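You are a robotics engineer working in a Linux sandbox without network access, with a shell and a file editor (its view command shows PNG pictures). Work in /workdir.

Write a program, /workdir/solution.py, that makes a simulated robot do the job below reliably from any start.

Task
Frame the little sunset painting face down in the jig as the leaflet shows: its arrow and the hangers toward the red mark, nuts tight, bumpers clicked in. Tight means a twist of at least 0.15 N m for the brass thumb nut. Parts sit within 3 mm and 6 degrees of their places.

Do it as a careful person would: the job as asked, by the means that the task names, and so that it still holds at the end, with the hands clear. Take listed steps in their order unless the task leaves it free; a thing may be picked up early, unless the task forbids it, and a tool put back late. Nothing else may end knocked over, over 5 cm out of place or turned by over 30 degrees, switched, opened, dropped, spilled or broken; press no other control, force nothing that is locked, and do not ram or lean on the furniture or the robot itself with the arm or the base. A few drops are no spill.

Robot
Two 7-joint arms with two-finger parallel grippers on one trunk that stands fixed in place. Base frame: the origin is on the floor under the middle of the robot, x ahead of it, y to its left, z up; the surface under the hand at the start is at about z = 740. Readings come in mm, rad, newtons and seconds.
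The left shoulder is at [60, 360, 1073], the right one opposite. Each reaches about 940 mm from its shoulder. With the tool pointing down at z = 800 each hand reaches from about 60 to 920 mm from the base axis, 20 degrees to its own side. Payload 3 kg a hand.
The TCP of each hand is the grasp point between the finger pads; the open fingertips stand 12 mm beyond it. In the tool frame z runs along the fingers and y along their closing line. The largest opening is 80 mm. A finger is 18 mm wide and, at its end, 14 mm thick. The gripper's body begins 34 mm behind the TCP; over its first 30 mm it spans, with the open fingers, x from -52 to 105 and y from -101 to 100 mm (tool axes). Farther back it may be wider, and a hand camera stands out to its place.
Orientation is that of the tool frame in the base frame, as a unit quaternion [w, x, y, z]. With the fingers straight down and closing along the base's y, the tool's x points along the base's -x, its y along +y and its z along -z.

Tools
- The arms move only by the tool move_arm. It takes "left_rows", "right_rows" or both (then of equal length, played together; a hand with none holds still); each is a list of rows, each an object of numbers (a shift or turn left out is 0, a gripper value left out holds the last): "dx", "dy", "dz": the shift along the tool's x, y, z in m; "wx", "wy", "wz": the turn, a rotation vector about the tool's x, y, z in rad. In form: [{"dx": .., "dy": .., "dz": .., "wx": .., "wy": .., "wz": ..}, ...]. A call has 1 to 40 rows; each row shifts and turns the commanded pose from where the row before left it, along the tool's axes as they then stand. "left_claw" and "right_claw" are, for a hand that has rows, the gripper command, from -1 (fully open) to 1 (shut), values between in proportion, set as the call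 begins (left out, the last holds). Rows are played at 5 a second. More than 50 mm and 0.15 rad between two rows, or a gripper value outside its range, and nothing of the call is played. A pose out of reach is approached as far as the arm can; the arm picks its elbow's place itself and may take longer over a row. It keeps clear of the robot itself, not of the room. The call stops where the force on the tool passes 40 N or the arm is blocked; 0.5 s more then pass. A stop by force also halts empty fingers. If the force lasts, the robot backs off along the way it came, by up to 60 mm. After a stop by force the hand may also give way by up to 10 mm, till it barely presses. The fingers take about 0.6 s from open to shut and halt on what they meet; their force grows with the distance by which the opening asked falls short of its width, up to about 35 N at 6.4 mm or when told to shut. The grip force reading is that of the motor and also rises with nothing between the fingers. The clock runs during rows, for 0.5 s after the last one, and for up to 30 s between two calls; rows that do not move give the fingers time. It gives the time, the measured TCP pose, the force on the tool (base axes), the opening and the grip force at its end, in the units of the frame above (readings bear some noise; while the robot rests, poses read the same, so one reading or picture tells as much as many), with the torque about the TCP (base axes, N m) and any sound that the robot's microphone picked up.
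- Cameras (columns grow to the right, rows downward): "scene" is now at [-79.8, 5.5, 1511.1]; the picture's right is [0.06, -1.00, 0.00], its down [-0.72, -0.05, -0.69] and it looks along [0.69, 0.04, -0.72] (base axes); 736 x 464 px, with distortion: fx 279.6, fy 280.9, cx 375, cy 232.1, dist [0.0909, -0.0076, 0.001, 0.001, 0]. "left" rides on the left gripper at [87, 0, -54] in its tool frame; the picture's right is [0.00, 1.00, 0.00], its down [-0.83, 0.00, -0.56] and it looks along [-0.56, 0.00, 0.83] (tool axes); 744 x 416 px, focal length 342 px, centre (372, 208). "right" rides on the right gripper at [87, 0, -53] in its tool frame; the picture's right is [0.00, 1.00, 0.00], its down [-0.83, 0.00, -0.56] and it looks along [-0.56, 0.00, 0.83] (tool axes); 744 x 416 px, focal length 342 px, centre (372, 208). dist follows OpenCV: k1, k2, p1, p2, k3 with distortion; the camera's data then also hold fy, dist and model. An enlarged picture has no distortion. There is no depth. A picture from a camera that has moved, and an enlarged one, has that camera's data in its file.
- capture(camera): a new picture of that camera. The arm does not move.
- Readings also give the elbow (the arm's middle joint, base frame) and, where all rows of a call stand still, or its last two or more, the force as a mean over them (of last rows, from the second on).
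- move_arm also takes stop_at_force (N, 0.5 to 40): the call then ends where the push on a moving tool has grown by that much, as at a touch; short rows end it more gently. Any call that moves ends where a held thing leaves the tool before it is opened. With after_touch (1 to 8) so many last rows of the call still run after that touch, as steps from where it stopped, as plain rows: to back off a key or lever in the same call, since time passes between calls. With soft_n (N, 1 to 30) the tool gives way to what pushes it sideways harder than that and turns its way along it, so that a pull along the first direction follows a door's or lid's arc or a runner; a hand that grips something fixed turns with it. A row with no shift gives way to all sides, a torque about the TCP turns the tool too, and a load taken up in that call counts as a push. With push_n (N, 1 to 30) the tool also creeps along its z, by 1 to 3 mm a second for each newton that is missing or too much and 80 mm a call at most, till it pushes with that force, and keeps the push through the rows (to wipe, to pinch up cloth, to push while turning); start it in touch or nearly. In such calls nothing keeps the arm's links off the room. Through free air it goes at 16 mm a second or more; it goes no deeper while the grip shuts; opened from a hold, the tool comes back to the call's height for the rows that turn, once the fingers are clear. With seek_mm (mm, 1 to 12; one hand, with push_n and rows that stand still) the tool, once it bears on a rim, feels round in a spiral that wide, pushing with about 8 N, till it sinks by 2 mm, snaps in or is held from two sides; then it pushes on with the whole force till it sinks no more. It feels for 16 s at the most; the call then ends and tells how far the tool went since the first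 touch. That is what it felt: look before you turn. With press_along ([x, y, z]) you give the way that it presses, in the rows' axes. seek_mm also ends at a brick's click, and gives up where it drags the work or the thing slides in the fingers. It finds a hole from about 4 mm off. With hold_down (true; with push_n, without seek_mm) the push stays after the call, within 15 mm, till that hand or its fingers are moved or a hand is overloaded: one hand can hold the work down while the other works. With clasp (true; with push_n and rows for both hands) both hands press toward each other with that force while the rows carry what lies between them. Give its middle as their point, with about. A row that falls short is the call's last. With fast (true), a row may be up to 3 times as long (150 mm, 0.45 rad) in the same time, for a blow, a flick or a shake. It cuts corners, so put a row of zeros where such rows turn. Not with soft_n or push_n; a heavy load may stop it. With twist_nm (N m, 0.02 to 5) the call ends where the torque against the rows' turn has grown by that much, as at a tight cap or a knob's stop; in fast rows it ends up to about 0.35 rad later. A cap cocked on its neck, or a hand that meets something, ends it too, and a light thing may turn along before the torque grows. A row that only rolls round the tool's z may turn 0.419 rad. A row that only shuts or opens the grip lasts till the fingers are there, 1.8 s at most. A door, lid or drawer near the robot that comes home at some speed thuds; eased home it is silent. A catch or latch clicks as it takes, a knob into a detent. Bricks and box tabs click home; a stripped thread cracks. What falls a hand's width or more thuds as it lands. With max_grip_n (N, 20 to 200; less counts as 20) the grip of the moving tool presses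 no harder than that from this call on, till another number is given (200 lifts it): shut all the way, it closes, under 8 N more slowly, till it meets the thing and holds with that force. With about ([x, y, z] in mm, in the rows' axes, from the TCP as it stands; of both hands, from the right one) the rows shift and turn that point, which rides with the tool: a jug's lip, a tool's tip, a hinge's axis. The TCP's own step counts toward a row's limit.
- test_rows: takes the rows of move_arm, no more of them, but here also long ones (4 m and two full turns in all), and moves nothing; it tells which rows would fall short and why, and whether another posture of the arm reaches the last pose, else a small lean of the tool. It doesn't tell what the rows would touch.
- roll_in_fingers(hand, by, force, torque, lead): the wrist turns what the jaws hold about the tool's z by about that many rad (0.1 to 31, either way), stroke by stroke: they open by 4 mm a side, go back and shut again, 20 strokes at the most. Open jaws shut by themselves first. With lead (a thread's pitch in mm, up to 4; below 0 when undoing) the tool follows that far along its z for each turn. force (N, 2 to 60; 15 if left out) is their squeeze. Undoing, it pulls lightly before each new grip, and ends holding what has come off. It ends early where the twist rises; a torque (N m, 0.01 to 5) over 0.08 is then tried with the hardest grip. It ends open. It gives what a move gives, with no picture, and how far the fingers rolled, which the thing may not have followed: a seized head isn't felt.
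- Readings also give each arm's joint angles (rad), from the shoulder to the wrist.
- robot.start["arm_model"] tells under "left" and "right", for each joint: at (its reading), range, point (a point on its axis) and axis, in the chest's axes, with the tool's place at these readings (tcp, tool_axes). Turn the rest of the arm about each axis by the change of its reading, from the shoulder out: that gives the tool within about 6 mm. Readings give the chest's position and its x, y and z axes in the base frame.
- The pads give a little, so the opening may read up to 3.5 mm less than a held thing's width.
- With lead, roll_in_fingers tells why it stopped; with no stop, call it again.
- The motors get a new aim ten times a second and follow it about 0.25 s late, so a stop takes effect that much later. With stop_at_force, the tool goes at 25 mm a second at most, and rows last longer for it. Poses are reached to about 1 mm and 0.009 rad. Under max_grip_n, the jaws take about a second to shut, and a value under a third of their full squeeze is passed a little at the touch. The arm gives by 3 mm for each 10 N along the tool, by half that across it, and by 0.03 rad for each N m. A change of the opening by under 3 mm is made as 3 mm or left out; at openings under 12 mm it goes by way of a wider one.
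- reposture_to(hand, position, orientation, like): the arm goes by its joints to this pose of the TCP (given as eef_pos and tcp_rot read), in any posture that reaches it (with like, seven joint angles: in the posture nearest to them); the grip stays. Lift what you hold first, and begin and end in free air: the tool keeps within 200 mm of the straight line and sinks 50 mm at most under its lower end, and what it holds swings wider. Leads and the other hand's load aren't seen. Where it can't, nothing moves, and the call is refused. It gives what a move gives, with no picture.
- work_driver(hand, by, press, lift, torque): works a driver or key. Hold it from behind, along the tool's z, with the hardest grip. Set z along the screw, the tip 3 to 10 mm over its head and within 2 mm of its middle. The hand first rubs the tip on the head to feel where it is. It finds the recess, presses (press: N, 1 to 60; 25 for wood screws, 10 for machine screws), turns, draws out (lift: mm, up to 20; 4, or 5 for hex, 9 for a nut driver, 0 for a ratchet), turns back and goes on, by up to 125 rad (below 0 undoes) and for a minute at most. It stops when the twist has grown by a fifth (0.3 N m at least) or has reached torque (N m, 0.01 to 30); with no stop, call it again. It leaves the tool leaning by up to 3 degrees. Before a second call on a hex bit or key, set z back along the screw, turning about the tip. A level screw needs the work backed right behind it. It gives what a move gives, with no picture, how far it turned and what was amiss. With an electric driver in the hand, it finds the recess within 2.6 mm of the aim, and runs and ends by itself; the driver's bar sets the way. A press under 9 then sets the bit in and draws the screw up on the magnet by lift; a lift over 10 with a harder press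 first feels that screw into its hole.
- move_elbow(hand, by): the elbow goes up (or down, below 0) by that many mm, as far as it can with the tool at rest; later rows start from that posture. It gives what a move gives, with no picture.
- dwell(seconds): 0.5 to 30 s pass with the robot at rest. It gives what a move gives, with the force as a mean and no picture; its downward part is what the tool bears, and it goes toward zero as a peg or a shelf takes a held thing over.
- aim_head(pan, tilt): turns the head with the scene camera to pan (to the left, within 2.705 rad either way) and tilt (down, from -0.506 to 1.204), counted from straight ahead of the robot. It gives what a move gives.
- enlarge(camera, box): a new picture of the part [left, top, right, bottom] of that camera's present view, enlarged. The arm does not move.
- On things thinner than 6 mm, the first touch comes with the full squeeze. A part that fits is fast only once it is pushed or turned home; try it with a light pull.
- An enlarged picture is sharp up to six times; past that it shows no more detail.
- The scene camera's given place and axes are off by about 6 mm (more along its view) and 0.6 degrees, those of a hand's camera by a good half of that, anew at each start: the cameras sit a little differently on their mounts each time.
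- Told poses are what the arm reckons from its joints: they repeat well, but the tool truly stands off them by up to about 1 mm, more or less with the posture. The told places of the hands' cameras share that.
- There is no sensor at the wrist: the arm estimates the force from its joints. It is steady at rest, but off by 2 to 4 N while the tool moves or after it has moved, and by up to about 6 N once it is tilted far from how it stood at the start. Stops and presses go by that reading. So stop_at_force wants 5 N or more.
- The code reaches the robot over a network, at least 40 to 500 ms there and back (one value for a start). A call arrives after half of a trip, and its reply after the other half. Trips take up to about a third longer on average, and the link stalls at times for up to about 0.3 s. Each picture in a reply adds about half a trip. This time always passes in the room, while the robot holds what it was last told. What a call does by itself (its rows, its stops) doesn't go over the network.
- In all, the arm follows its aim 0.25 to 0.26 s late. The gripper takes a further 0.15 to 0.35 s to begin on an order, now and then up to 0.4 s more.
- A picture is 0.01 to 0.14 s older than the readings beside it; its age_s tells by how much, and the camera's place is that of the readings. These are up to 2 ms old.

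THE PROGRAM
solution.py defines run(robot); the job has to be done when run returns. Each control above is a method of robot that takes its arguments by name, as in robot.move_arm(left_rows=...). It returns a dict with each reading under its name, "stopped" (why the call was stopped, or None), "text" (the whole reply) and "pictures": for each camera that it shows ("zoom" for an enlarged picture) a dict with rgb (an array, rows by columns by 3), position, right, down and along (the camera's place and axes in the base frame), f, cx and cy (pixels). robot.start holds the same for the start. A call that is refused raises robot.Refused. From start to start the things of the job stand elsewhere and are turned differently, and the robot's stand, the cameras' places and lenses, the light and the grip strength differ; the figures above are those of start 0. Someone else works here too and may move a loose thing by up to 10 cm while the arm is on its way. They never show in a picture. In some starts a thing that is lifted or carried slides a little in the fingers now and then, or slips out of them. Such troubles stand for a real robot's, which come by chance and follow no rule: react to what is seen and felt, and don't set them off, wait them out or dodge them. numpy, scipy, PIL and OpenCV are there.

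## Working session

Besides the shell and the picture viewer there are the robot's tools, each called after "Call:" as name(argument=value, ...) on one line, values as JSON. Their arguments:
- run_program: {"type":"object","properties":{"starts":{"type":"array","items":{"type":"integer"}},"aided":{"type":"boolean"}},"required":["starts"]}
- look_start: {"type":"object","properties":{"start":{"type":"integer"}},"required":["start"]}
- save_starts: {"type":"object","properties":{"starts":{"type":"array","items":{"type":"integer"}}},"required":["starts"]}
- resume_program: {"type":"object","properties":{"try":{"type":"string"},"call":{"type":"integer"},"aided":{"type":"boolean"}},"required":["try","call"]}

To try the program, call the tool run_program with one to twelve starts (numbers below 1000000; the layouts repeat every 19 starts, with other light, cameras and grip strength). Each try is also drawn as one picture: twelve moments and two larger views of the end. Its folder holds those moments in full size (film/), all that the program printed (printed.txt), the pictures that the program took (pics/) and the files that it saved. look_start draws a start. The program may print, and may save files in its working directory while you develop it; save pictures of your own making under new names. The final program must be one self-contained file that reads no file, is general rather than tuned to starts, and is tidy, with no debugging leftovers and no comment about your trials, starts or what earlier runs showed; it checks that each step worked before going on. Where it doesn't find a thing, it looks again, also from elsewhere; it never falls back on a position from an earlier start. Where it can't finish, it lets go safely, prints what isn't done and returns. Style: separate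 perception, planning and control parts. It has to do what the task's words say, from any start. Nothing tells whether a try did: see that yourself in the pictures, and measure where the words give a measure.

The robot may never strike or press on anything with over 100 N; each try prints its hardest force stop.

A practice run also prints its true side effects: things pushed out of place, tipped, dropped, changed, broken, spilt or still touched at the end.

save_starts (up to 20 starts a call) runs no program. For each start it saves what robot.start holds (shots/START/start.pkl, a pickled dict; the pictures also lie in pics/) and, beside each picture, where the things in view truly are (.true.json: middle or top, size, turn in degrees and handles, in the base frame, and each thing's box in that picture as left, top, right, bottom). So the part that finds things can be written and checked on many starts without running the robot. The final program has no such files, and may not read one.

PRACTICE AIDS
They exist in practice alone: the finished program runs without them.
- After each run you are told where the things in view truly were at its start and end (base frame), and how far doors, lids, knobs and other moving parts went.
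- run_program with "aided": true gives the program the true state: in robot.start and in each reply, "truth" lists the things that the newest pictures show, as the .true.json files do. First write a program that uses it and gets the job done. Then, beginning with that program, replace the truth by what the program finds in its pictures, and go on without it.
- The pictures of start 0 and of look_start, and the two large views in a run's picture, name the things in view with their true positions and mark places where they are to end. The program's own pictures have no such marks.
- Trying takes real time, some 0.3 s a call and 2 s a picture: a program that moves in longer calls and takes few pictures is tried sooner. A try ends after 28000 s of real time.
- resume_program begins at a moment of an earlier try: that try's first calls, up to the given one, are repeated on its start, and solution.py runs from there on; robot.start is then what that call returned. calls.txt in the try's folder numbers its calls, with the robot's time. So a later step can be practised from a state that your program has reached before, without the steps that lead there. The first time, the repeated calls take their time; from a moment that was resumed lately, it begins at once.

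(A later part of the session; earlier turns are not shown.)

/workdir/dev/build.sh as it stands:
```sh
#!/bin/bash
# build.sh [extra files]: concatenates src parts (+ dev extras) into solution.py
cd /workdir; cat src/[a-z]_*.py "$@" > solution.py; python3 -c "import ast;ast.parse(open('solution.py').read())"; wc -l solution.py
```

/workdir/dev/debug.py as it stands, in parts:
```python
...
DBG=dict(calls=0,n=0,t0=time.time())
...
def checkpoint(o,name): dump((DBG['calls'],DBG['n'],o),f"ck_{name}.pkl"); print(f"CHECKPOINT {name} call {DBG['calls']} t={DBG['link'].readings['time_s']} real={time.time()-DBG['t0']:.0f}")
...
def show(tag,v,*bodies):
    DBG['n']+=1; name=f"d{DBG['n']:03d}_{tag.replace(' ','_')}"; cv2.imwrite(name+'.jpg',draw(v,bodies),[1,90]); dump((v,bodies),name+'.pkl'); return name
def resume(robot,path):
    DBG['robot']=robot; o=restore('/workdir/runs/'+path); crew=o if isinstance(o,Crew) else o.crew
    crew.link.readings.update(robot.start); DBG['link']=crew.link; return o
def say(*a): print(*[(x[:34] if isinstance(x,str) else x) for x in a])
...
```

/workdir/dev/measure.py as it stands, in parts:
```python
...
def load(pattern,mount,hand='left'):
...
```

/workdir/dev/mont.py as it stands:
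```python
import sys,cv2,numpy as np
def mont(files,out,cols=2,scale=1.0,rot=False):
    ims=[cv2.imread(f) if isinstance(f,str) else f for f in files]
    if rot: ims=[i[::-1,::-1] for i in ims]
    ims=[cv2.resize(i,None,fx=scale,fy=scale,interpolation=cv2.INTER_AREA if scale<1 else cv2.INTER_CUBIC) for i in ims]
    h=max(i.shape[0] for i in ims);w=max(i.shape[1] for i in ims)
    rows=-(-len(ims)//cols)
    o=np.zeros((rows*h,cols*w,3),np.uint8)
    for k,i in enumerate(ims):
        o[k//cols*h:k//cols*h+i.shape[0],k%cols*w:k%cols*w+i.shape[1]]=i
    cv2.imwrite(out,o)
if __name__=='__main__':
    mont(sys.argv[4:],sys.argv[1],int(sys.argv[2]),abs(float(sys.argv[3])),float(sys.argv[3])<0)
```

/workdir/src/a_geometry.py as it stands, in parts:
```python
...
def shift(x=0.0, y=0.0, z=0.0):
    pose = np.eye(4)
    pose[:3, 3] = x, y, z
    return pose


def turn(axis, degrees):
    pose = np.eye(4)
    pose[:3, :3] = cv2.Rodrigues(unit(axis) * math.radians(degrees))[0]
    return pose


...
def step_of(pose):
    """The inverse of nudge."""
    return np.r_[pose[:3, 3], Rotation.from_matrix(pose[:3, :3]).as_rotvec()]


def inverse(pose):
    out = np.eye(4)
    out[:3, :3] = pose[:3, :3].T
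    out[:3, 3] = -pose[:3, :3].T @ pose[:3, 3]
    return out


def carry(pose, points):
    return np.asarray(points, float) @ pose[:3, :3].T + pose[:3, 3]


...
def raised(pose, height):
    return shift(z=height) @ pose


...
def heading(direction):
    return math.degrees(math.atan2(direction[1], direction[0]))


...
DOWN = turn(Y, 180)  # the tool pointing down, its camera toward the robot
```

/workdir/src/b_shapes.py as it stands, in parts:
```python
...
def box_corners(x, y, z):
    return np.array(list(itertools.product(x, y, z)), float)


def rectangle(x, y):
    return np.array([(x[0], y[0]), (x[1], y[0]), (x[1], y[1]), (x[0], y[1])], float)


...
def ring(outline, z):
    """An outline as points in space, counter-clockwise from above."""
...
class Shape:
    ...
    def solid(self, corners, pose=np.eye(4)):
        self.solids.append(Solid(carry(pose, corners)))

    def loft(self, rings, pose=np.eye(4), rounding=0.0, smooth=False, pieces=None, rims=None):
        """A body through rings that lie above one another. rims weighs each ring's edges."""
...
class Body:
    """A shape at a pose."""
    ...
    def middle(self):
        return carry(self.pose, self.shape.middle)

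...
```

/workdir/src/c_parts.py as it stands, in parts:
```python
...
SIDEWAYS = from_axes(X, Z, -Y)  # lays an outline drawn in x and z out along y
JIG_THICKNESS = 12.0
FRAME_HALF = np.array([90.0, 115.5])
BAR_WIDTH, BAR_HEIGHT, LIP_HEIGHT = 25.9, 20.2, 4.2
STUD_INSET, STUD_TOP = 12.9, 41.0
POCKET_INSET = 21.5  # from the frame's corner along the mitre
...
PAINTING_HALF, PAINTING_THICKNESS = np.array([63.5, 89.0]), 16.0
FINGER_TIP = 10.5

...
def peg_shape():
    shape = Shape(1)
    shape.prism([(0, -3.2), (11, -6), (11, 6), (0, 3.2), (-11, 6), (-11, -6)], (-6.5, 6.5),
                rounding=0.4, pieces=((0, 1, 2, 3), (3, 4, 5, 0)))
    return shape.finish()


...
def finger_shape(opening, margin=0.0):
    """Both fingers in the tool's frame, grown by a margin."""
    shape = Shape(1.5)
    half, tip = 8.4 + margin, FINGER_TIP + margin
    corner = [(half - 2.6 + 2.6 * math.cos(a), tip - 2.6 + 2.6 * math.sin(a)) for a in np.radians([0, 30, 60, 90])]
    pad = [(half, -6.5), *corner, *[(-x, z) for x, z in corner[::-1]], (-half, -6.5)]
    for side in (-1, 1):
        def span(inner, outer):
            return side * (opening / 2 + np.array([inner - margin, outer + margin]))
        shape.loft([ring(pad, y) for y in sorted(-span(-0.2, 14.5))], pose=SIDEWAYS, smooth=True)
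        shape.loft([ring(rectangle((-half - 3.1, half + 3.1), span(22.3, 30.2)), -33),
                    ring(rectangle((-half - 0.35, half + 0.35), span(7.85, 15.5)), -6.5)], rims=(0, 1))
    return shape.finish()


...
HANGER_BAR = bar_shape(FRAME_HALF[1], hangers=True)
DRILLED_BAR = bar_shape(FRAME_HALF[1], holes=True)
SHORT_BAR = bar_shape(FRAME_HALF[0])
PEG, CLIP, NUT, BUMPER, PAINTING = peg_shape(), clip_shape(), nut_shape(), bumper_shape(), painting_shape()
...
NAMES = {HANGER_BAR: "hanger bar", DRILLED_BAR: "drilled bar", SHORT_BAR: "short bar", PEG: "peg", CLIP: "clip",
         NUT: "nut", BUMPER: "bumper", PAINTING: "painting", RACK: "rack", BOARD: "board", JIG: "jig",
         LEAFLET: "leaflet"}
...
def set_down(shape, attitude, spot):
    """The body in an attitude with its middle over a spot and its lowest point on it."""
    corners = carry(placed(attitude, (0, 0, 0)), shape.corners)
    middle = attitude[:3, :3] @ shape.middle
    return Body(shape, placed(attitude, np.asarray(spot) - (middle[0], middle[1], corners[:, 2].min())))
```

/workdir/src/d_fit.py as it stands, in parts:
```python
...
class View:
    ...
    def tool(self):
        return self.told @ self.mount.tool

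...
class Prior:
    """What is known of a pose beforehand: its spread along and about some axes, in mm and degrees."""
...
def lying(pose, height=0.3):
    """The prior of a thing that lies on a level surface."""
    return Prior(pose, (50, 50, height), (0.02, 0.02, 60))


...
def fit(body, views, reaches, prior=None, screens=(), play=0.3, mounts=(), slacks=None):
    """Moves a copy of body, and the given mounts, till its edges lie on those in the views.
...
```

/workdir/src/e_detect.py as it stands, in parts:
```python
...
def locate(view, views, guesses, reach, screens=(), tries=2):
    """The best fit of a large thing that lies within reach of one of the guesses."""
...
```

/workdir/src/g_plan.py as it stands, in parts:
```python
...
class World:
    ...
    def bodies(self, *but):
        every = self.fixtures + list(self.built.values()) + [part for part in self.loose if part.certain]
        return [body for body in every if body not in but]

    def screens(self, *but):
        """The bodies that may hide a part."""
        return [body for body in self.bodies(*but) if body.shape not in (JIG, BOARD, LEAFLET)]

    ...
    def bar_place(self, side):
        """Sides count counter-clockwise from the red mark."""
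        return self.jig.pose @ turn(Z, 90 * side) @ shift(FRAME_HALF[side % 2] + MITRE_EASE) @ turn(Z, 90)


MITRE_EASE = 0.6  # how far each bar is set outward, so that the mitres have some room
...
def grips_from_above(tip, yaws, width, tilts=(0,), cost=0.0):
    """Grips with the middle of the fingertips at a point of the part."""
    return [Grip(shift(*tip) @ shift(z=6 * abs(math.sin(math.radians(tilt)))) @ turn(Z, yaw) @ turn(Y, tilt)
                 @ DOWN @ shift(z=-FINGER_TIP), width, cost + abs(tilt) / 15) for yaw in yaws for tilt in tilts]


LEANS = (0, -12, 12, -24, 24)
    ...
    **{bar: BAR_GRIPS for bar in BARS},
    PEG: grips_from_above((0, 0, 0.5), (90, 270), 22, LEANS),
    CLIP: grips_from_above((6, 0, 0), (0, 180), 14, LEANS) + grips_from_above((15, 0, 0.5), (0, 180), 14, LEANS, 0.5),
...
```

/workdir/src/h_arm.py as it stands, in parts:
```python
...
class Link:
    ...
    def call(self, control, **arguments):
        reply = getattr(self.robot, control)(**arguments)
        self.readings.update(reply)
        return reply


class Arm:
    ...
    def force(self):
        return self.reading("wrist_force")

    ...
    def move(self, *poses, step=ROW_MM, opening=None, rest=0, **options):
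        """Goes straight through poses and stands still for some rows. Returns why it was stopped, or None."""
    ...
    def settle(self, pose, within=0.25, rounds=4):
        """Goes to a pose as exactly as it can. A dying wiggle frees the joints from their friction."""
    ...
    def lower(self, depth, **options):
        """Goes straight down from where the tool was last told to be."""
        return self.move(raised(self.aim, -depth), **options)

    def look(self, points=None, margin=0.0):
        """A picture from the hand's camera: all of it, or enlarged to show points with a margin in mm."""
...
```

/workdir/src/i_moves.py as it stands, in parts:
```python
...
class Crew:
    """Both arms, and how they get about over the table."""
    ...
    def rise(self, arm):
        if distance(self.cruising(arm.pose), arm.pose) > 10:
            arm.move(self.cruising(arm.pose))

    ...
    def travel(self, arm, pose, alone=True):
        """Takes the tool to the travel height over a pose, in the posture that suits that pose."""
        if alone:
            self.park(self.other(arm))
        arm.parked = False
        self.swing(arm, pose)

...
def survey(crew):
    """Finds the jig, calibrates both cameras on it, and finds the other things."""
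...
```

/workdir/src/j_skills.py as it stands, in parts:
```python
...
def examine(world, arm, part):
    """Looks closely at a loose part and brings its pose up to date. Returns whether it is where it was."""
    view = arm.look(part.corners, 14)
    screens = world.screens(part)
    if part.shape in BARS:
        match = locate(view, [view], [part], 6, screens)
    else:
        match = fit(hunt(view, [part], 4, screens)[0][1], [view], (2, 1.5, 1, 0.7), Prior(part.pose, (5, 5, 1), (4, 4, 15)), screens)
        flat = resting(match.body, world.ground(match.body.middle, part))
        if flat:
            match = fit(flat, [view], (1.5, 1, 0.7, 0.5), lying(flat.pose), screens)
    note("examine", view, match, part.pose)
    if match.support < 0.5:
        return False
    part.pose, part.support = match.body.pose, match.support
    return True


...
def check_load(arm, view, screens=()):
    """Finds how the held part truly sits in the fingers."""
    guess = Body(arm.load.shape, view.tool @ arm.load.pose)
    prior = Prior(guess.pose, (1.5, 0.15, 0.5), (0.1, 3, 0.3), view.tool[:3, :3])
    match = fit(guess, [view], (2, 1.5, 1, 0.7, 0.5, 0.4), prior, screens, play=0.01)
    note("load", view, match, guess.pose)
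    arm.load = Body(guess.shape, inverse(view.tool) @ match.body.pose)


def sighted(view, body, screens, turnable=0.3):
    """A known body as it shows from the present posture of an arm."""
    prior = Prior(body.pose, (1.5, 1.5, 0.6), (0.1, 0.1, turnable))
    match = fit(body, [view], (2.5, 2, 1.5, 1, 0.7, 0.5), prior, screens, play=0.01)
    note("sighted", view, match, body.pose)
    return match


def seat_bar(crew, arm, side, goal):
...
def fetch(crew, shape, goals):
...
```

Call:
resume_program(try="012_start2", call=46)

```text
start 2: the program ran to its end; ended at 243 s after 108 calls; force stops 0; side effects: none; picture: runs/015_start2/film.png
truly, at the start (base frame, mm): hanger frame bar middle [630.0, 457.0, 760.0], turned 2.0 degrees; drilled frame bar middle [703.0, 296.0, 760.0], turned -8.0 degrees; short frame bar middle [732.0, 371.0, 760.0], turned -1.0 degrees; short frame bar middle [732.0, 552.0, 760.0], turned -23.0 degrees; yellow bow-tie peg middle [836.0, 27.0, 746.0], turned 113.0 degrees; white canvas clip middle [830.0, -59.0, 743.0], turned -72.0 degrees; yellow bow-tie peg middle [535.0, -190.0, 754.0], turned 39.0 degrees; white canvas clip middle [499.0, 80.0, 743.0], turned -108.0 degrees; yellow bow-tie peg middle [673.0, -387.0, 746.0], turned 33.0 degrees; white canvas clip middle [512.0, 19.0, 743.0], turned 159.0 degrees; yellow bow-tie peg middle [615.0, -109.0, 754.0], turned 93.0 degrees; white canvas clip middle [571.0, -183.0, 751.0], turned 171.0 degrees; little sunset painting middle [791.0, -208.0, 780.0], turned -91.0 degrees; brass thumb nut middle [509.0, 158.0, 745.0], turned -74.0 degrees; brass thumb nut middle [833.0, 72.0, 745.0], turned 10.0 degrees; brass thumb nut middle [663.0, -308.0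, 753.0], turned -166.0 degrees
truly, at the end (base frame, mm): hanger frame bar middle [750.0, 105.0, 772.0], turned 90.0 degrees; drilled frame bar middle [600.0, 104.0, 772.0], turned -90.0 degrees; short frame bar middle [676.0, 205.0, 772.0], turned -180.0 degrees; short frame bar middle [675.0, 5.0, 772.0], turned 0.0 degrees; yellow bow-tie peg middle [836.0, 27.0, 746.0], turned 113.0 degrees; white canvas clip middle [830.0, -59.0, 743.0], turned -72.0 degrees; yellow bow-tie peg middle [535.0, -190.0, 754.0], turned 39.0 degrees; white canvas clip middle [499.0, 80.0, 743.0], turned -108.0 degrees; yellow bow-tie peg middle [673.0, -387.0, 746.0], turned 33.0 degrees; white canvas clip middle [512.0, 19.0, 743.0], turned 159.0 degrees; yellow bow-tie peg middle [615.0, -109.0, 754.0], turned 93.0 degrees; white canvas clip middle [571.0, -183.0, 751.0], turned 171.0 degrees; little sunset painting middle [791.0, -208.0, 780.0], turned -91.0 degrees; brass thumb nut middle [509.0, 158.0, 745.0], turned -74.0 degrees; brass thumb nut middle [833.0, 72.0, 745.0], turned 10.0 degrees; brass thumb nut middle [663.0, -308.0, 753.0], turned -166.0 degrees
hanger bar left 0 [629.99 456.38 761.73] [   0.     12.95   17.5  -180.01    0.      0.  ]
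closed 25.6 25.9 [-0.03  0.   -0.04]
settled [-0.02 -0.53  0.37  0.02 -0.09  0.21]
down None [ 0.08 -0.65  0.57  0.02 -0.09  0.21] [-1.4  1.2  4.3]
out [ 0.04 -1.05  0.57  0.02 -0.09  0.05] [-5.5  2.8  6. ]
result [ 0.62 -0.38  0.78 -0.04 -0.06  0.03]
drilled bar left 2 [702.74 295.67 761.73] [ -0.    12.95  17.5    0.   180.01   0.  ]
closed 25.6 25.9 [-0.17 -0.    0.46]
settled [-0.4  -0.15 -0.19  0.14 -0.   -0.14]
down None [ 0.04 -0.22  1.23  0.06  0.24 -0.14] [0.  0.8 4.4]
out [ 0.21 -0.6   1.21  0.14 -0.   -0.14] [3.1 0.9 3.3]
result [ 0.39 -0.74  0.75 -0.07 -0.01  0.13]
short bar left 1 [731.06 551.11 761.85] [ -0.    12.95  17.5    0.   180.01   0.  ]
the short bar is not where it was
short bar left 1 [731.95 370.67 761.71] [   0.     12.95   17.5  -180.01    0.      0.  ]
closed 25.6 25.9 [-0.53  0.    0.38]
settled [ 0.07  0.19 -0.23  0.1  -0.14  0.2 ]
down None [-0.44  0.17  1.27  0.1  -0.14  0.09] [-1.9  0.   4.8]
out [-0.58 -0.83  1.17  0.1  -0.03  0.09] [-1.4 -2.6  6.3]
result [-0.37 -0.4   1.31 -0.04 -0.01 -0.05]
short bar left 3 [690.51 595.28 762.49] [ -0.    12.95  17.5    0.   180.01   0.  ]
closed 25.6 25.9 [ 0.22 -0.    0.12]
settled [ 0.29 -0.05  0.23  0.   -0.07  0.03]
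down stopped in row 9 (left hand): the  [-0.23  0.54  2.23  0.   -0.07  0.03] [0.1 0.  1.4]
out [ 0.02 -0.43  1.91  0.12 -0.07 -0.2 ] [-0.2  3.4  2.9]
result [-0.16 -0.35  1.22 -0.03  0.07 -0.04]
CHECKPOINT bars call 154 t=242.8 real=160
```

```bash
cd /workdir; python3 - <<'E'
s=open('src/g_plan.py').read()
s=s.replace("shift(FRAME_HALF[side % 2] + MITRE_EASE) @ turn(Z, 90)\n",'''shift(FRAME_HALF[side % 2] + MITRE_EASE, 0, FELT) @ turn(Z, 90)

    def peg_place(self, corner):
        """Each corner follows the side of the same number."""
        return pocket_between(self.built["bar", corner], self.built["bar", (corner + 1) % 4])[0]


def pocket_between(first, second):
    """A peg's pose in the pocket of two bars, and how far the pocket's halves are apart along and across it."""
    inset = POCKET_INSET / math.sqrt(2)
    a, b = (carry(bar.pose, (sign * (bar.shape.high[0] - inset), inset, BAR_HEIGHT - PEG.high[2]))
            for bar, sign in ((first, 1), (second, -1)))
    pose = shift(*(a + b) / 2) @ turn(Z, heading(first.pose[:3, 0] + second.pose[:3, 0]))
    return pose, ((b - a) @ pose[:3, :3])[:2]
''')
open('src/g_plan.py','w').write(s)
s=open('src/c_parts.py').read()
s=s.replace("JIG_THICKNESS = 12.0","JIG_THICKNESS, FELT = 12.0, 0.8")
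open('src/c_parts.py','w').write(s)
E
cat > dev/x4.py <<'E'
def seat_peg(crew,arm,corner,goal):
    w=crew.world
    spin=inverse(w.peg_place(corner))@goal
    crew.travel(arm, goal @ inverse(arm.load.pose))
    arm.move(raised(goal, 28) @ inverse(arm.load.pose), rest=2)
    view=arm.look(np.vstack([carry(arm.pose,arm.load.corners),carry(goal,PEG.corners)+6*Z]),10)
    check_load(arm,view)
    held=Body(PEG,view.tool@arm.load.pose)
    bars=[w.built['bar',k%4] for k in (corner,corner+1)]
    seen=[sighted(view,b,[held,o]).body for b,o in zip(bars,bars[::-1])]
    pose,gap=pocket_between(*seen); say('gap',gap,pocket_between(*bars)[1],step_of(inverse(w.peg_place(corner))@pose)*K)
    goal=pose@spin; tool=goal@inverse(arm.load.pose)
    arm.move(raised(tool,17)); arm.settle(raised(tool,16))
    err=lambda: step_of(inverse(goal)@arm.pose@arm.load.pose)*K
    say('settled',err(),arm.force)
    st=arm.lower(arm.pose[2,3]-tool[2,3]-7.5,step=1.5,stop_at_force=10); say('down',st,err(),arm.force)
    view=arm.look(carry(goal,PEG.corners)+10*Z,10); show('contact',view,Body(PEG,view.tool@arm.load.pose),*seen)
    if err()[2]>10:
        r=crew.link.call('move_arm',**{arm.side+'_rows':[{'dz':0.}]*3},push_n=8,seek_mm=2.5); arm.aim=arm.pose
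        print(r['text'][:400]); say('seek',err(),arm.force)
    arm.move(rest=2,opening=30); arm.load=None
    arm.lower(-20,rest=2,step=10)
    view=arm.look(carry(goal,PEG.corners)+6*Z,10); show('released',view,Body(PEG,goal))
    arm.move(rest=3,opening=0)
    r=crew.link.call('move_arm',**{arm.side+'_rows':[{'dz':0.002}]*15},stop_at_force=25); arm.aim=arm.pose
    print(r['text'][:300]); say('pressed',arm.pose[2,3]-FINGER_TIP-(goal[2,3]+6.5),arm.force)
    arm.lower(-25,rest=3,step=10); arm.move(rest=3,opening=40)
    view=arm.look(carry(goal,PEG.corners)+6*Z,10); show('pressed',view,Body(PEG,goal))
    w.built['peg',corner]=Body(PEG,goal)
def run(robot):
    crew=resume(robot,'015_start2/ck_bars.pkl'); w=crew.world; DBG['verbose']=1
    for k in range(2):
        plan=fetch(crew,PEG,{s:w.peg_place(s) for s in range(4) if ('peg',s) not in w.built})
        seat_peg(crew,plan.arm,plan.place,plan.goal)
    checkpoint(crew,'pegs')
E
dev/build.sh dev/debug.py dev/x4.py
```

```text
1757 solution.py
```

Call:
resume_program(try="015_start2", call=154)

```text
start 2: the program ran to its end; ended at 354 s after 60 calls; force stops 2, the hardest at 40 N; side effects: none; picture: runs/016_start2/film.png
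truly, at the start (base frame, mm): hanger frame bar middle [630.0, 457.0, 760.0], turned 2.0 degrees; drilled frame bar middle [703.0, 296.0, 760.0], turned -8.0 degrees; short frame bar middle [732.0, 371.0, 760.0], turned -1.0 degrees; short frame bar middle [732.0, 552.0, 760.0], turned -23.0 degrees; yellow bow-tie peg middle [836.0, 27.0, 746.0], turned 113.0 degrees; white canvas clip middle [830.0, -59.0, 743.0], turned -72.0 degrees; yellow bow-tie peg middle [535.0, -190.0, 754.0], turned 39.0 degrees; white canvas clip middle [499.0, 80.0, 743.0], turned -108.0 degrees; yellow bow-tie peg middle [673.0, -387.0, 746.0], turned 33.0 degrees; white canvas clip middle [512.0, 19.0, 743.0], turned 159.0 degrees; yellow bow-tie peg middle [615.0, -109.0, 754.0], turned 93.0 degrees; white canvas clip middle [571.0, -183.0, 751.0], turned 171.0 degrees; little sunset painting middle [791.0, -208.0, 780.0], turned -91.0 degrees; brass thumb nut middle [509.0, 158.0, 745.0], turned -74.0 degrees; brass thumb nut middle [833.0, 72.0, 745.0], turned 10.0 degrees; brass thumb nut middle [663.0, -308.0, 753.0], turned -166.0 degrees
truly, at the end (base frame, mm): hanger frame bar middle [750.0, 105.0, 772.0], turned 90.0 degrees; drilled frame bar middle [601.0, 104.0, 772.0], turned -90.0 degrees; short frame bar middle [676.0, 205.0, 772.0], turned -180.0 degrees; short frame bar middle [685.0, 573.0, 760.0], turned -37.0 degrees; yellow bow-tie peg middle [836.0, 27.0, 746.0], turned 113.0 degrees; white canvas clip middle [830.0, -59.0, 743.0], turned -72.0 degrees; yellow bow-tie peg middle [535.0, -190.0, 754.0], turned 39.0 degrees; white canvas clip middle [499.0, 80.0, 743.0], turned -108.0 degrees; yellow bow-tie peg middle [602.0, 3.0, 766.0], turned -45.0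 degrees; white canvas clip middle [512.0, 19.0, 743.0], turned 159.0 degrees; yellow bow-tie peg middle [601.0, 205.0, 766.0], turned -135.0 degrees; white canvas clip middle [571.0, -183.0, 751.0], turned 171.0 degrees; little sunset painting middle [791.0, -208.0, 780.0], turned -91.0 degrees; brass thumb nut middle [509.0, 158.0, 745.0], turned -74.0 degrees; brass thumb nut middle [833.0, 72.0, 745.0], turned 10.0 degrees; brass thumb nut middle [663.0, -308.0, 753.0], turned -166.0 degrees
ine_peg s=0.87 [ 0.34  0.15  0.3   2.2  -0.53  0.39]
  d032_examine_peg s=0.82 [-0.11  0.32 -0.12 -0.    0.   -0.23]
closed 21.1 22 [-0.32 -0.    0.43]
  d033_load_peg s=0.88 [ 0.03  0.99 -0.36 -3.02  0.   -0.02]
  d034_load_peg s=0.86 [ 0.01  0.57 -0.48  0.74 -0.01  0.03]
  d035_sighted_drilled_bar s=0.73 [ 0.49  0.17  0.4   0.02 -0.03 -0.07]
  d036_sighted_short_bar s=0.35 [-0.85 -0.5   0.23 -0.03  0.07 -0.53]
gap [0.06 0.28] [1.08 0.3 ] [-0.13 -0.34  0.38  0.    0.   -0.3 ]
settled [-0.01 -0.23 16.31 -0.06 -0.04 -0.22] [ 0.5 -1.1  1.3]
down None [ 0.36  1.3   9.42  0.15 -0.13 -0.22] [0.6 0.7 3.3]
time_s: 289.6
left_eef_pos: [330.4, 522.5, 1052.6]
left_tcp_rot: [0.001, 0.001, 1.0, 0.002]
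left_wrist_force: [-0.3, 0.4, 0.2]
left_ft_torque: [-0.12, -0.14, -0.11]
left_grip_width: 36.0
left_finger_force: 0.1
left_joint angles: [-0.417, -0.745, -0.119, 2.787, -0.093, 1.094, -0.464]
left_elbow: [-84
pressed 1.366942683402499 [ 1.1 -0.2  0.8]
peg left 1 [ 615.24 -109.82  754.88] [  -0.     -0.     11.   -127.29  127.29    0.  ]
  d040_examine_peg s=0.91 [-0.13  0.62  0.22  0.69 -1.34 -0.17]
  d041_examine_peg s=0.88 [ 0.07  0.53 -0.13 -0.    0.   -0.54]
closed 21.1 22 [-0.27 -0.   -0.31]
  d042_load_peg s=0.83 [-0.03  1.24 -0.78 -2.1   0.   -0.  ]
  d043_load_peg s=0.86 [-0.   -0.04 -0.02 -0.14  0.02 -0.07]
  d044_sighted_short_bar s=0.71 [ 0.43 -0.1   0.24  0.   -0.06 -0.01]
  d045_sighted_drilled_bar s=0.71 [ 0.02  0.11  0.58 -0.03  0.03 -0.15]
gap [1.91 0.35] [ 2.35 -0.35] [-0.01 -0.03  0.47  0.    0.   -0.08]
settled [-0.28  0.05 15.96  0.16 -0.1  -0.  ] [0.4 0.3 1.5]
down None [-0.3   0.18 11.26  0.12  0.   -0.  ] [-1.   0.7  9.1]
time_s: 342.0
left_eef_pos: [601.7, 203.7, 785.5]
left_tcp_rot: [0.014, 0.381, 0.925, -0.007]
left_wrist_force: [1.3, 0.7, 0.2]
left_mean force: [-0.05, 0.61, 8.71]
left_ft_torque: [-0.16, -0.07, 0.01]
left_grip_width: 21.1
left_finger_force: 31.2
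left_joint angles: [0.211, 0.538, 0.061, 2.166, -0.035, 0.414, -0.485]
left_elbow: [286.0, 306.0, 1302.0]
right_eef_pos: [330.4, -521.3, 1053.2]
right_t
seek [-0.29  4.29  6.42 -0.46 -0.11  0.15] [1.3 0.7 0.2]
time_s: 350.1
left_eef_pos: [602.3, 203.9, 785.9]
left_tcp_rot: [0.014, 0.381, 0.924, -0.006]
left_wrist_force: [1.0, 0.4, 0.7]
left_ft_torque: [0.05, 0.03, 0.02]
left_grip_width: 0.0
left_finger_force: 3.5
left_joint angles: [0.213, 0.538, 0.061, 2.162, -0.04, 0.417, -0.48]
left_elbow: [286.0, 306.
pressed 1.2751430702676316 [1.  0.4 0.7]
CHECKPOINT pegs call 214 t=353.7 real=214
```

```bash
cd /workdir/runs/016_start2; ls *.jpg; python3 ../../dev/mont.py /tmp/m.jpg 2 1 d037*.jpg d038*.jpg d043*.jpg d046*.jpg d047*.jpg d048*.jpg; tail -32 calls.txt | cut -c1-220
```

```text
d031_examine_peg.jpg
d032_examine_peg.jpg
d033_load_peg.jpg
d034_load_peg.jpg
d035_sighted_drilled_bar.jpg
d036_sighted_short_bar.jpg
d037_contact.jpg
d038_released.jpg
d039_pressed.jpg
d040_examine_peg.jpg
d041_examine_peg.jpg
d042_load_peg.jpg
d043_load_peg.jpg
d044_sighted_short_bar.jpg
d045_sighted_drilled_bar.jpg
d046_contact.jpg
d047_released.jpg
d048_pressed.jpg
183 293.3 s enlarge
184 294.6 s move_arm
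185 297.5 s reposture_to
186 301.0 s reposture_to
187 302.4 s move_arm
188 302.6 s enlarge
189 304.2 s move_arm
190 304.3 s enlarge
191 306.8 s move_arm
192 308.1 s move_arm
193 309.3 s move_arm
194 309.5 s enlarge
195 310.7 s move_arm
196 314.0 s reposture_to
197 315.5 s move_arm
198 315.7 s enlarge
199 316.7 s move_arm
200 320.0 s move_arm
201 323.3 s move_arm
202 326.6 s move_arm
203 329.8 s move_arm
204 331.7 s move_arm
205 331.9 s enlarge
206 342.0 s move_arm
207 343.4 s move_arm
208 345.0 s move_arm
209 345.1 s enlarge
210 346.9 s move_arm
211 350.1 s move_arm
212 352.0 s move_arm
213 353.7 s move_arm
214 353.9 s enlarge
```

View /tmp/m.jpg

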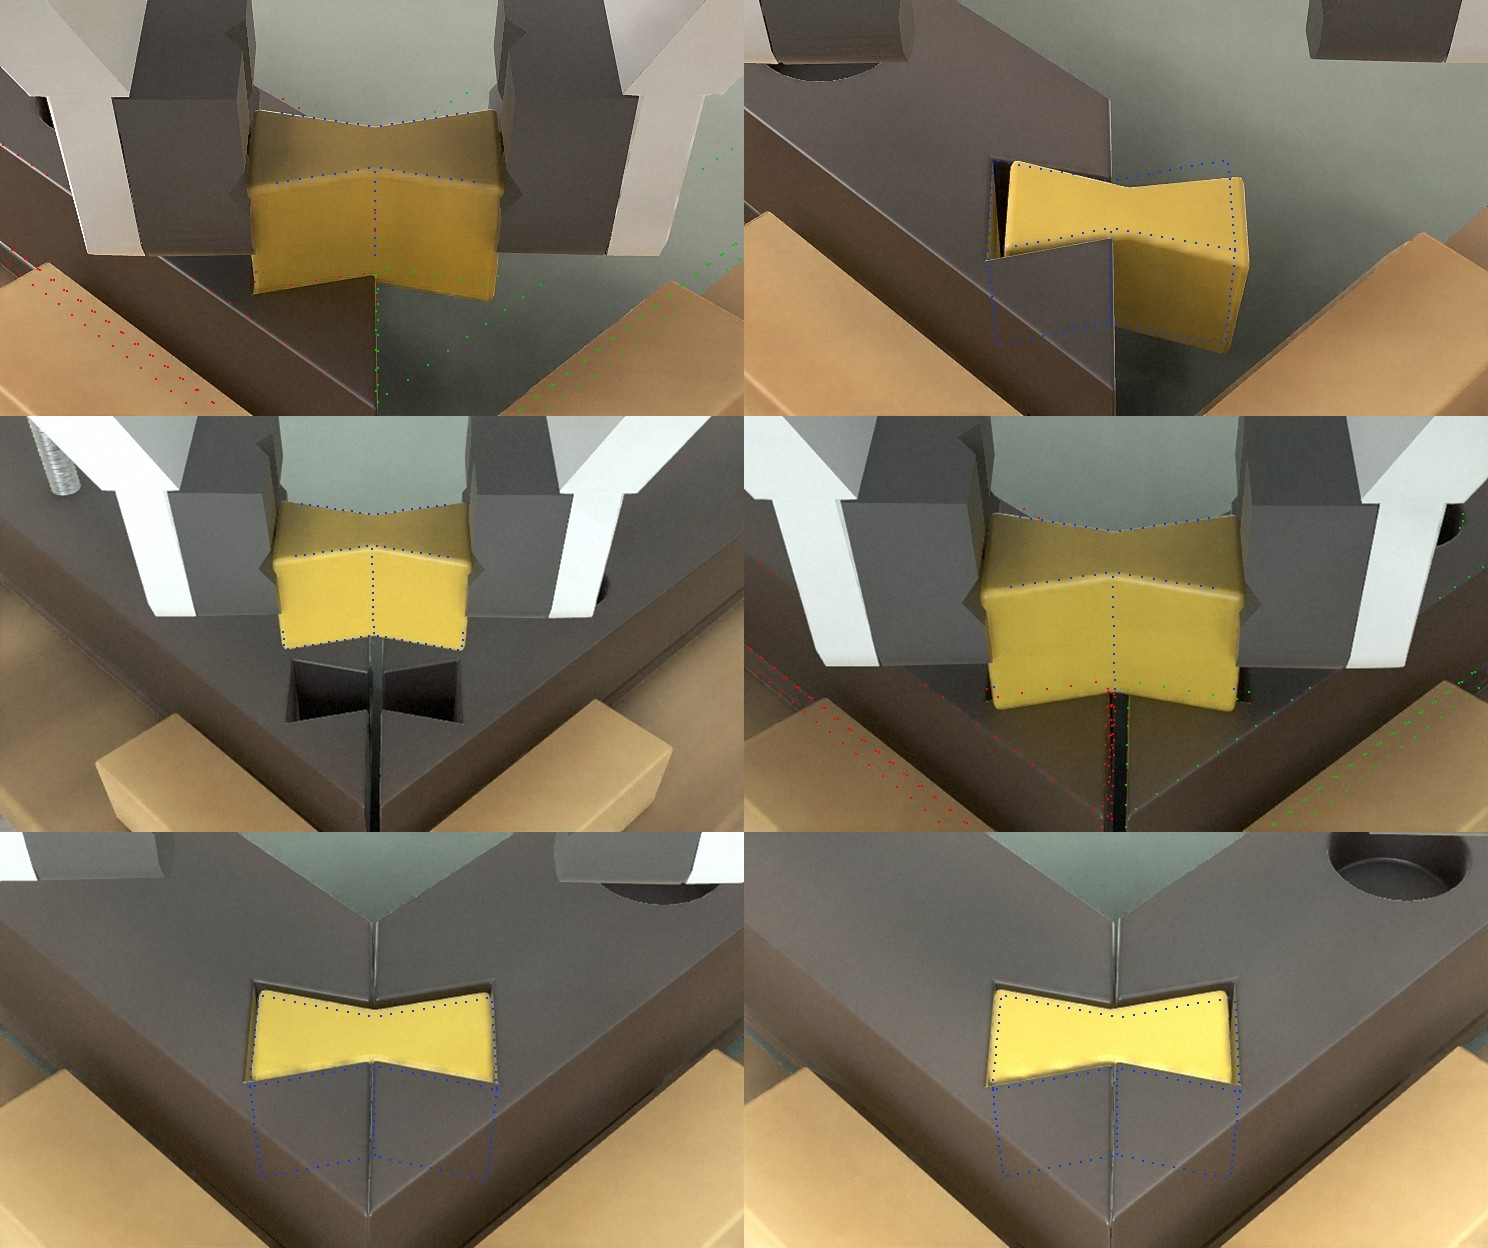

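```bash
cd /workdir; cat > dev/x5.py <<'E'
def run(robot):
    crew=resume(robot,'015_start2/ck_bars.pkl'); w=crew.world; DBG['verbose']=0
    J=w.jig.pose
    for arm in crew.arms:
        T=J@shift(0,0,FINGER_TIP)@DOWN
        crew.travel(arm,T); arm.move(rest=3,opening=0); print(arm.side,'bias',arm.bias,'jig z',J[2,3])
        for name,(x,y,z,yaw) in dict(felt=(-20,0,0,0),bar=(-77,30,20.2,0),base=(-105,0,0,90),table=(-150,-135,-12,0)).items():
            T=J@shift(x,y,z+FINGER_TIP)@turn(Z,yaw)@DOWN
            arm.move(raised(arm.pose,0 if arm.pose[2,3]>J[2,3]+80 else 70)); arm.move(raised(T,80-z),raised(T,35),rest=2)
            v=arm.look(); m=fit(w.jig,[v],(2.5,2,1.5,1,.7,.5),Prior(J,(1.5,1.5,2),(.1,.1,.3)),w.bodies(w.jig),play=.01)
            b=w.built['bar',2]; mb=fit(b,[v],(2.5,2,1.5,1,.7,.5),Prior(b.pose,(1.5,1.5,2),(.1,.1,.3)),w.bodies(b),play=.01)
            arm.move(raised(T,5),rest=2); f0=arm.force[2]; out=[]
            for d in (2,1,0,-1,-2,-3):
                arm.move(raised(T,d),rest=2); out.append(f'{arm.pose[2,3]-T[2,3]:.2f}/{arm.force[2]-f0:.1f}')
            show('touch',arm.look(carry(arm.pose,box_corners((-9,9),(-15,15),(5,11))),3),Body(finger_shape(0),arm.pose))
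            print(name,*out,'| seen jig',round(m.body.pose[2,3]-J[2,3],2),round(m.support,2),'bar',round(mb.body.pose[2,3]-J[2,3],2),round(mb.support,2))
        crew.rise(arm)
E
dev/build.sh dev/debug.py dev/x5.py
```

```text
1739 solution.py
```

Call:
resume_program(try="015_start2", call=154)

```text
start 2: the program ran to its end; ended at 366 s after 96 calls; force stops 1, the hardest at 49 N; side effects: none; picture: runs/017_start2/film.png
truly, at the start (base frame, mm): hanger frame bar middle [630.0, 457.0, 760.0], turned 2.0 degrees; drilled frame bar middle [703.0, 296.0, 760.0], turned -8.0 degrees; short frame bar middle [732.0, 371.0, 760.0], turned -1.0 degrees; short frame bar middle [732.0, 552.0, 760.0], turned -23.0 degrees; yellow bow-tie peg middle [836.0, 27.0, 746.0], turned 113.0 degrees; white canvas clip middle [830.0, -59.0, 743.0], turned -72.0 degrees; yellow bow-tie peg middle [535.0, -190.0, 754.0], turned 39.0 degrees; white canvas clip middle [499.0, 80.0, 743.0], turned -108.0 degrees; yellow bow-tie peg middle [673.0, -387.0, 746.0], turned 33.0 degrees; white canvas clip middle [512.0, 19.0, 743.0], turned 159.0 degrees; yellow bow-tie peg middle [615.0, -109.0, 754.0], turned 93.0 degrees; white canvas clip middle [571.0, -183.0, 751.0], turned 171.0 degrees; little sunset painting middle [791.0, -208.0, 780.0], turned -91.0 degrees; brass thumb nut middle [509.0, 158.0, 745.0], turned -74.0 degrees; brass thumb nut middle [833.0, 72.0, 745.0], turned 10.0 degrees; brass thumb nut middle [663.0, -308.0, 753.0], turned -166.0 degrees
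truly, at the end (base frame, mm): hanger frame bar middle [750.0, 105.0, 772.0], turned 90.0 degrees; drilled frame bar middle [604.0, 104.0, 772.0], turned -89.0 degrees; short frame bar middle [676.0, 205.0, 772.0], turned 180.0 degrees; short frame bar middle [685.0, 573.0, 760.0], turned -37.0 degrees; white canvas clip middle [830.0, -59.0, 743.0], turned -72.0 degrees; yellow bow-tie peg middle [535.0, -190.0, 754.0], turned 39.0 degrees; white canvas clip middle [499.0, 80.0, 743.0], turned -108.0 degrees; yellow bow-tie peg middle [673.0, -387.0, 746.0], turned 33.0 degrees; white canvas clip middle [512.0, 19.0, 743.0], turned 159.0 degrees; yellow bow-tie peg middle [615.0, -109.0, 754.0], turned 93.0 degrees; white canvas clip middle [571.0, -183.0, 751.0], turned 171.0 degrees; little sunset painting middle [791.0, -208.0, 780.0], turned -91.0 degrees; brass thumb nut middle [509.0, 158.0, 745.0], turned -74.0 degrees; brass thumb nut middle [833.0, 72.0, 745.0], turned 10.0 degrees; brass thumb nut middle [663.0, -308.0, 753.0], turned -166.0 degrees; brass thumb nut middle [782.0, -325.0, 745.0], turned 102.0 degrees
left bias [-0.31 -0.86  0.3 ] jig z 752.5081876856852
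felt 2.15/0.2 1.85/1.6 1.75/4.6 1.75/6.7 1.75/8.8 1.75/16.0 | seen jig 0.26 0.92 bar 1.19 0.83
bar 2.13/0.1 2.13/4.8 2.13/7.0 2.13/9.0 2.23/16.4 2.23/25.5 | seen jig 0.08 0.76 bar 1.33 0.92
base 4.77/4.0 4.77/6.5 4.67/16.6 4.67/26.9 3.77/-1.8 1.67/8.1 | seen jig -0.52 0.91 bar 1.29 0.78
table 2.31/0.7 1.71/2.6 1.71/4.1 1.61/6.2 1.61/8.5 1.61/19.7 | seen jig 1.37 0.64 bar 1.8 0.87
right bias [ 0.25 -0.41 -0.94] jig z 752.5081876856852
felt 2.08/-1.2 1.28/-0.6 1.28/1.5 1.28/3.5 1.28/5.1 1.28/11.0 | seen jig 0.15 0.92 bar 1.78 0.37
bar 2.51/-0.4 2.01/0.6 2.01/3.5 2.01/3.5 2.01/9.4 2.01/18.9 | seen jig -0.26 0.78 bar 1.24 0.33
base 2.25/0.5 1.85/1.6 1.85/2.8 1.85/5.4 1.85/7.5 1.85/16.7 | seen jig -0.38 0.9 bar -0.79 0.42
table 1.83/-0.1 1.33/1.3 0.93/2.7 0.93/5.0 0.93/7.3 0.93/15.1 | seen jig 1.15 0.56 bar 2.34 0.88
```

```bash
cd /workdir/runs/017_start2; ls *.jpg; python3 ../../dev/mont.py /tmp/m.jpg 2 1 d031*.jpg d032*.jpg d034*.jpg d038*.jpg
```

```text
d031_touch.jpg
d032_touch.jpg
d033_touch.jpg
d034_touch.jpg
d035_touch.jpg
d036_touch.jpg
d037_touch.jpg
d038_touch.jpg
```

View /tmp/m.jpg

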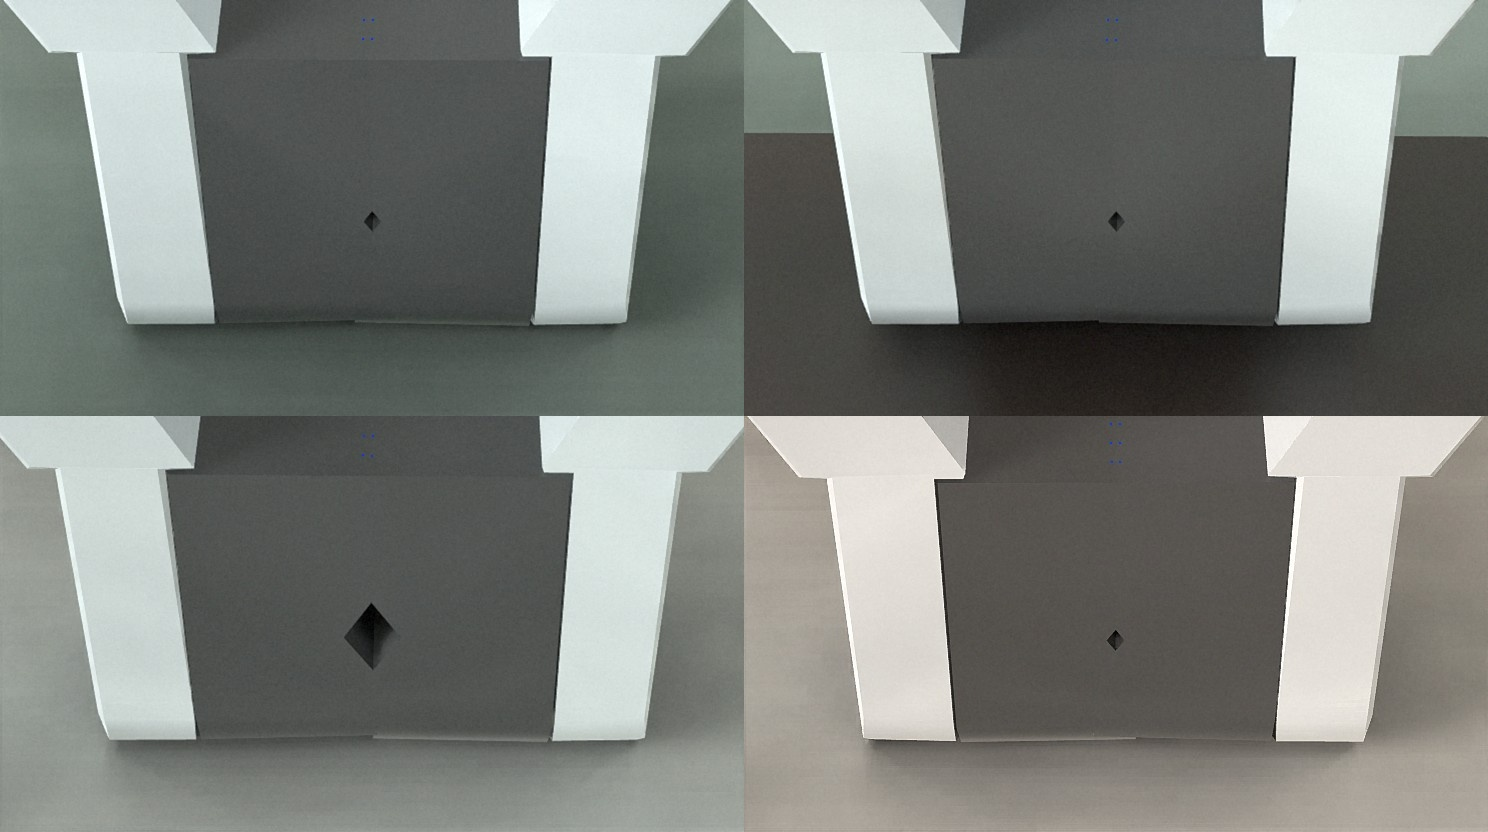

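```bash
cd /workdir; python3 - <<'E'
s=open('src/c_parts.py').read()
s=s.replace("JIG_THICKNESS, FELT = 12.0, 0.8","JIG_THICKNESS = 12.0").replace("25.9, 20.2, 4.2","26.0, 21.0, 4.6")
s=s.replace("FINGER_TIP = 10.5","FINGER_TIP = 12.0")
s=s.replace("half, tip = 8.4 + margin, FINGER_TIP + margin","half, tip = 8.4 + margin, 10.5 + margin")
s=s.replace('''        shape.loft([ring(rectangle((-half - 3.1''','''        shape.solid(box_corners((-half + 3, half - 3), span(0, 14), (tip - 1, FINGER_TIP + margin)))
        shape.loft([ring(rectangle((-half - 3.1''')
s=s.replace("(0, -3.2), (11, -6), (11, 6), (0, 3.2), (-11, 6), (-11, -6)], (-6.5, 6.5)","(0, -3.15), (10.9, -6), (10.9, 6), (0, 3.15), (-10.9, 6), (-10.9, -6)], (-6.5, 6.5)").replace("rounding=0.4, pieces","rounding=0.6, pieces")
open('src/c_parts.py','w').write(s)
s=open('src/g_plan.py').read()
s=s.replace("MITRE_EASE, 0, FELT)","MITRE_EASE)")
s=s.replace("PEG: grips_from_above((0, 0, 0.5), (90, 270), 22, LEANS),","PEG: grips_from_above((0, 0, -0.5), (0, 180), 10.5, LEANS) + grips_from_above((0, 0, -0.5), (90, 270), 22, LEANS, 3),")
open('src/g_plan.py','w').write(s)
s=open('src/j_skills.py').read()
s=s.replace("(1.5, 0.15, 0.5), (0.1, 3, 0.3)","(1.5, 0.1, 0.02), (0.1, 1, 0.5)")
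s=s.replace("lying(flat.pose), screens)","lying(flat.pose, 0.02), screens)")
s=s.replace("Prior(body.pose, (1.5, 1.5, 0.6), (0.1, 0.1, turnable))","Prior(body.pose, (1.5, 1.5, 0.02), (0.02, 0.02, turnable))")
s=s.replace("""        match = locate(view, [view], [part], 6, screens)
""","""        match = locate(view, [view], [part], 6, screens)
        flat = set_down(part.shape, match.body.pose, (*match.body.middle[:2], world.table))
        match = fit(flat, [view], (1.5, 1, 0.7, 0.5), lying(flat.pose, 0.02), screens)
""")
s+='''

def seat_peg(crew, arm, corner, goal):
    world = crew.world
    spin = inverse(world.peg_place(corner)) @ goal
    sides = [("bar", k % 4) for k in (corner, corner + 1)]
    crew.travel(arm, goal @ inverse(arm.load.pose))
    for attempt in range(5):
        arm.move(raised(goal, 28) @ inverse(arm.load.pose), rest=2)
        view = arm.look(np.vstack([carry(arm.pose, arm.load.corners), carry(raised(goal, 6), PEG.corners)]), 12)
        check_load(arm, view)
        held = Body(PEG, view.tool @ arm.load.pose)
        for side in sides:
            world.built[side] = sighted(view, world.built[side], [held, *world.screens(world.built[side])]).body
        goal = world.peg_place(corner) @ spin
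        tool = goal @ inverse(arm.load.pose)
        arm.move(raised(tool, 17))
        arm.settle(raised(tool, 16), 0.2)
        err = lambda: step_of(inverse(goal) @ arm.pose @ arm.load.pose) * K
        e0 = err()
        arm.lower(arm.pose[2, 3] - tool[2, 3] - 9, step=1.5, rest=1)
        height = arm.pose[2, 3] - tool[2, 3]
        say("gap", pocket_between(*(world.built[side] for side in sides))[1], e0[[0, 1, 5]], "down", err()[[0, 1, 2, 5]], arm.force[2])
        if height > 10.7 and attempt >= 2:
            arm.move(rest=3, push_n=8, seek_mm=2)
            height = arm.pose[2, 3] - tool[2, 3]
            say("seek", err()[[0, 1, 2, 5]])
        if height < 10.7:
            break
        show("stuck", arm.look(carry(raised(goal, 10), PEG.corners), 10), Body(PEG, arm.pose @ arm.load.pose))
        arm.load.pose = inverse(arm.pose) @ raised(arm.pose @ arm.load.pose, 13 - height)
    arm.lower(2, step=1.5)
    arm.move(rest=1, opening=arm.opening + 8)
    arm.load = None
    arm.lower(-25, rest=2, step=10)
    show("released", arm.look(carry(raised(goal, 6), PEG.corners), 10), Body(PEG, goal))
    world.built["peg", corner] = Body(PEG, goal)
'''
open('src/j_skills.py','w').write(s)
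E
cat > dev/x4.py <<'E'
def run(robot):
    DBG['robot']=robot; DBG['verbose']=0
    crew=Crew(robot); survey(crew); w=crew.world; checkpoint(crew,'survey')
    print([NAMES[p.shape][:3]+f'{p.support:.2f}'[1:] for p in w.loose])
    for shape,sides in ((HANGER_BAR,(0,)),(DRILLED_BAR,(2,)),(SHORT_BAR,(1,3)),(SHORT_BAR,(1,3))):
        plan=fetch(crew,shape,{s:w.bar_place(s) for s in sides if ('bar',s) not in w.built})
        seat_bar(crew,plan.arm,plan.place,plan.goal)
    checkpoint(crew,'bars')
    for k in range(4):
        try: plan=fetch(crew,PEG,{s:w.peg_place(s) for s in range(4) if ('peg',s) not in w.built})
        except StopIteration: print('no plan'); break
        seat_peg(crew,plan.arm,plan.place,plan.goal)
    checkpoint(crew,'pegs')
E
sed -i 's/^    say("settled", step_of(inverse(local.*$//; s/^    say("out".*$//' src/j_skills.py
dev/build.sh dev/debug.py dev/x4.py
```

```text
1775 solution.py
```

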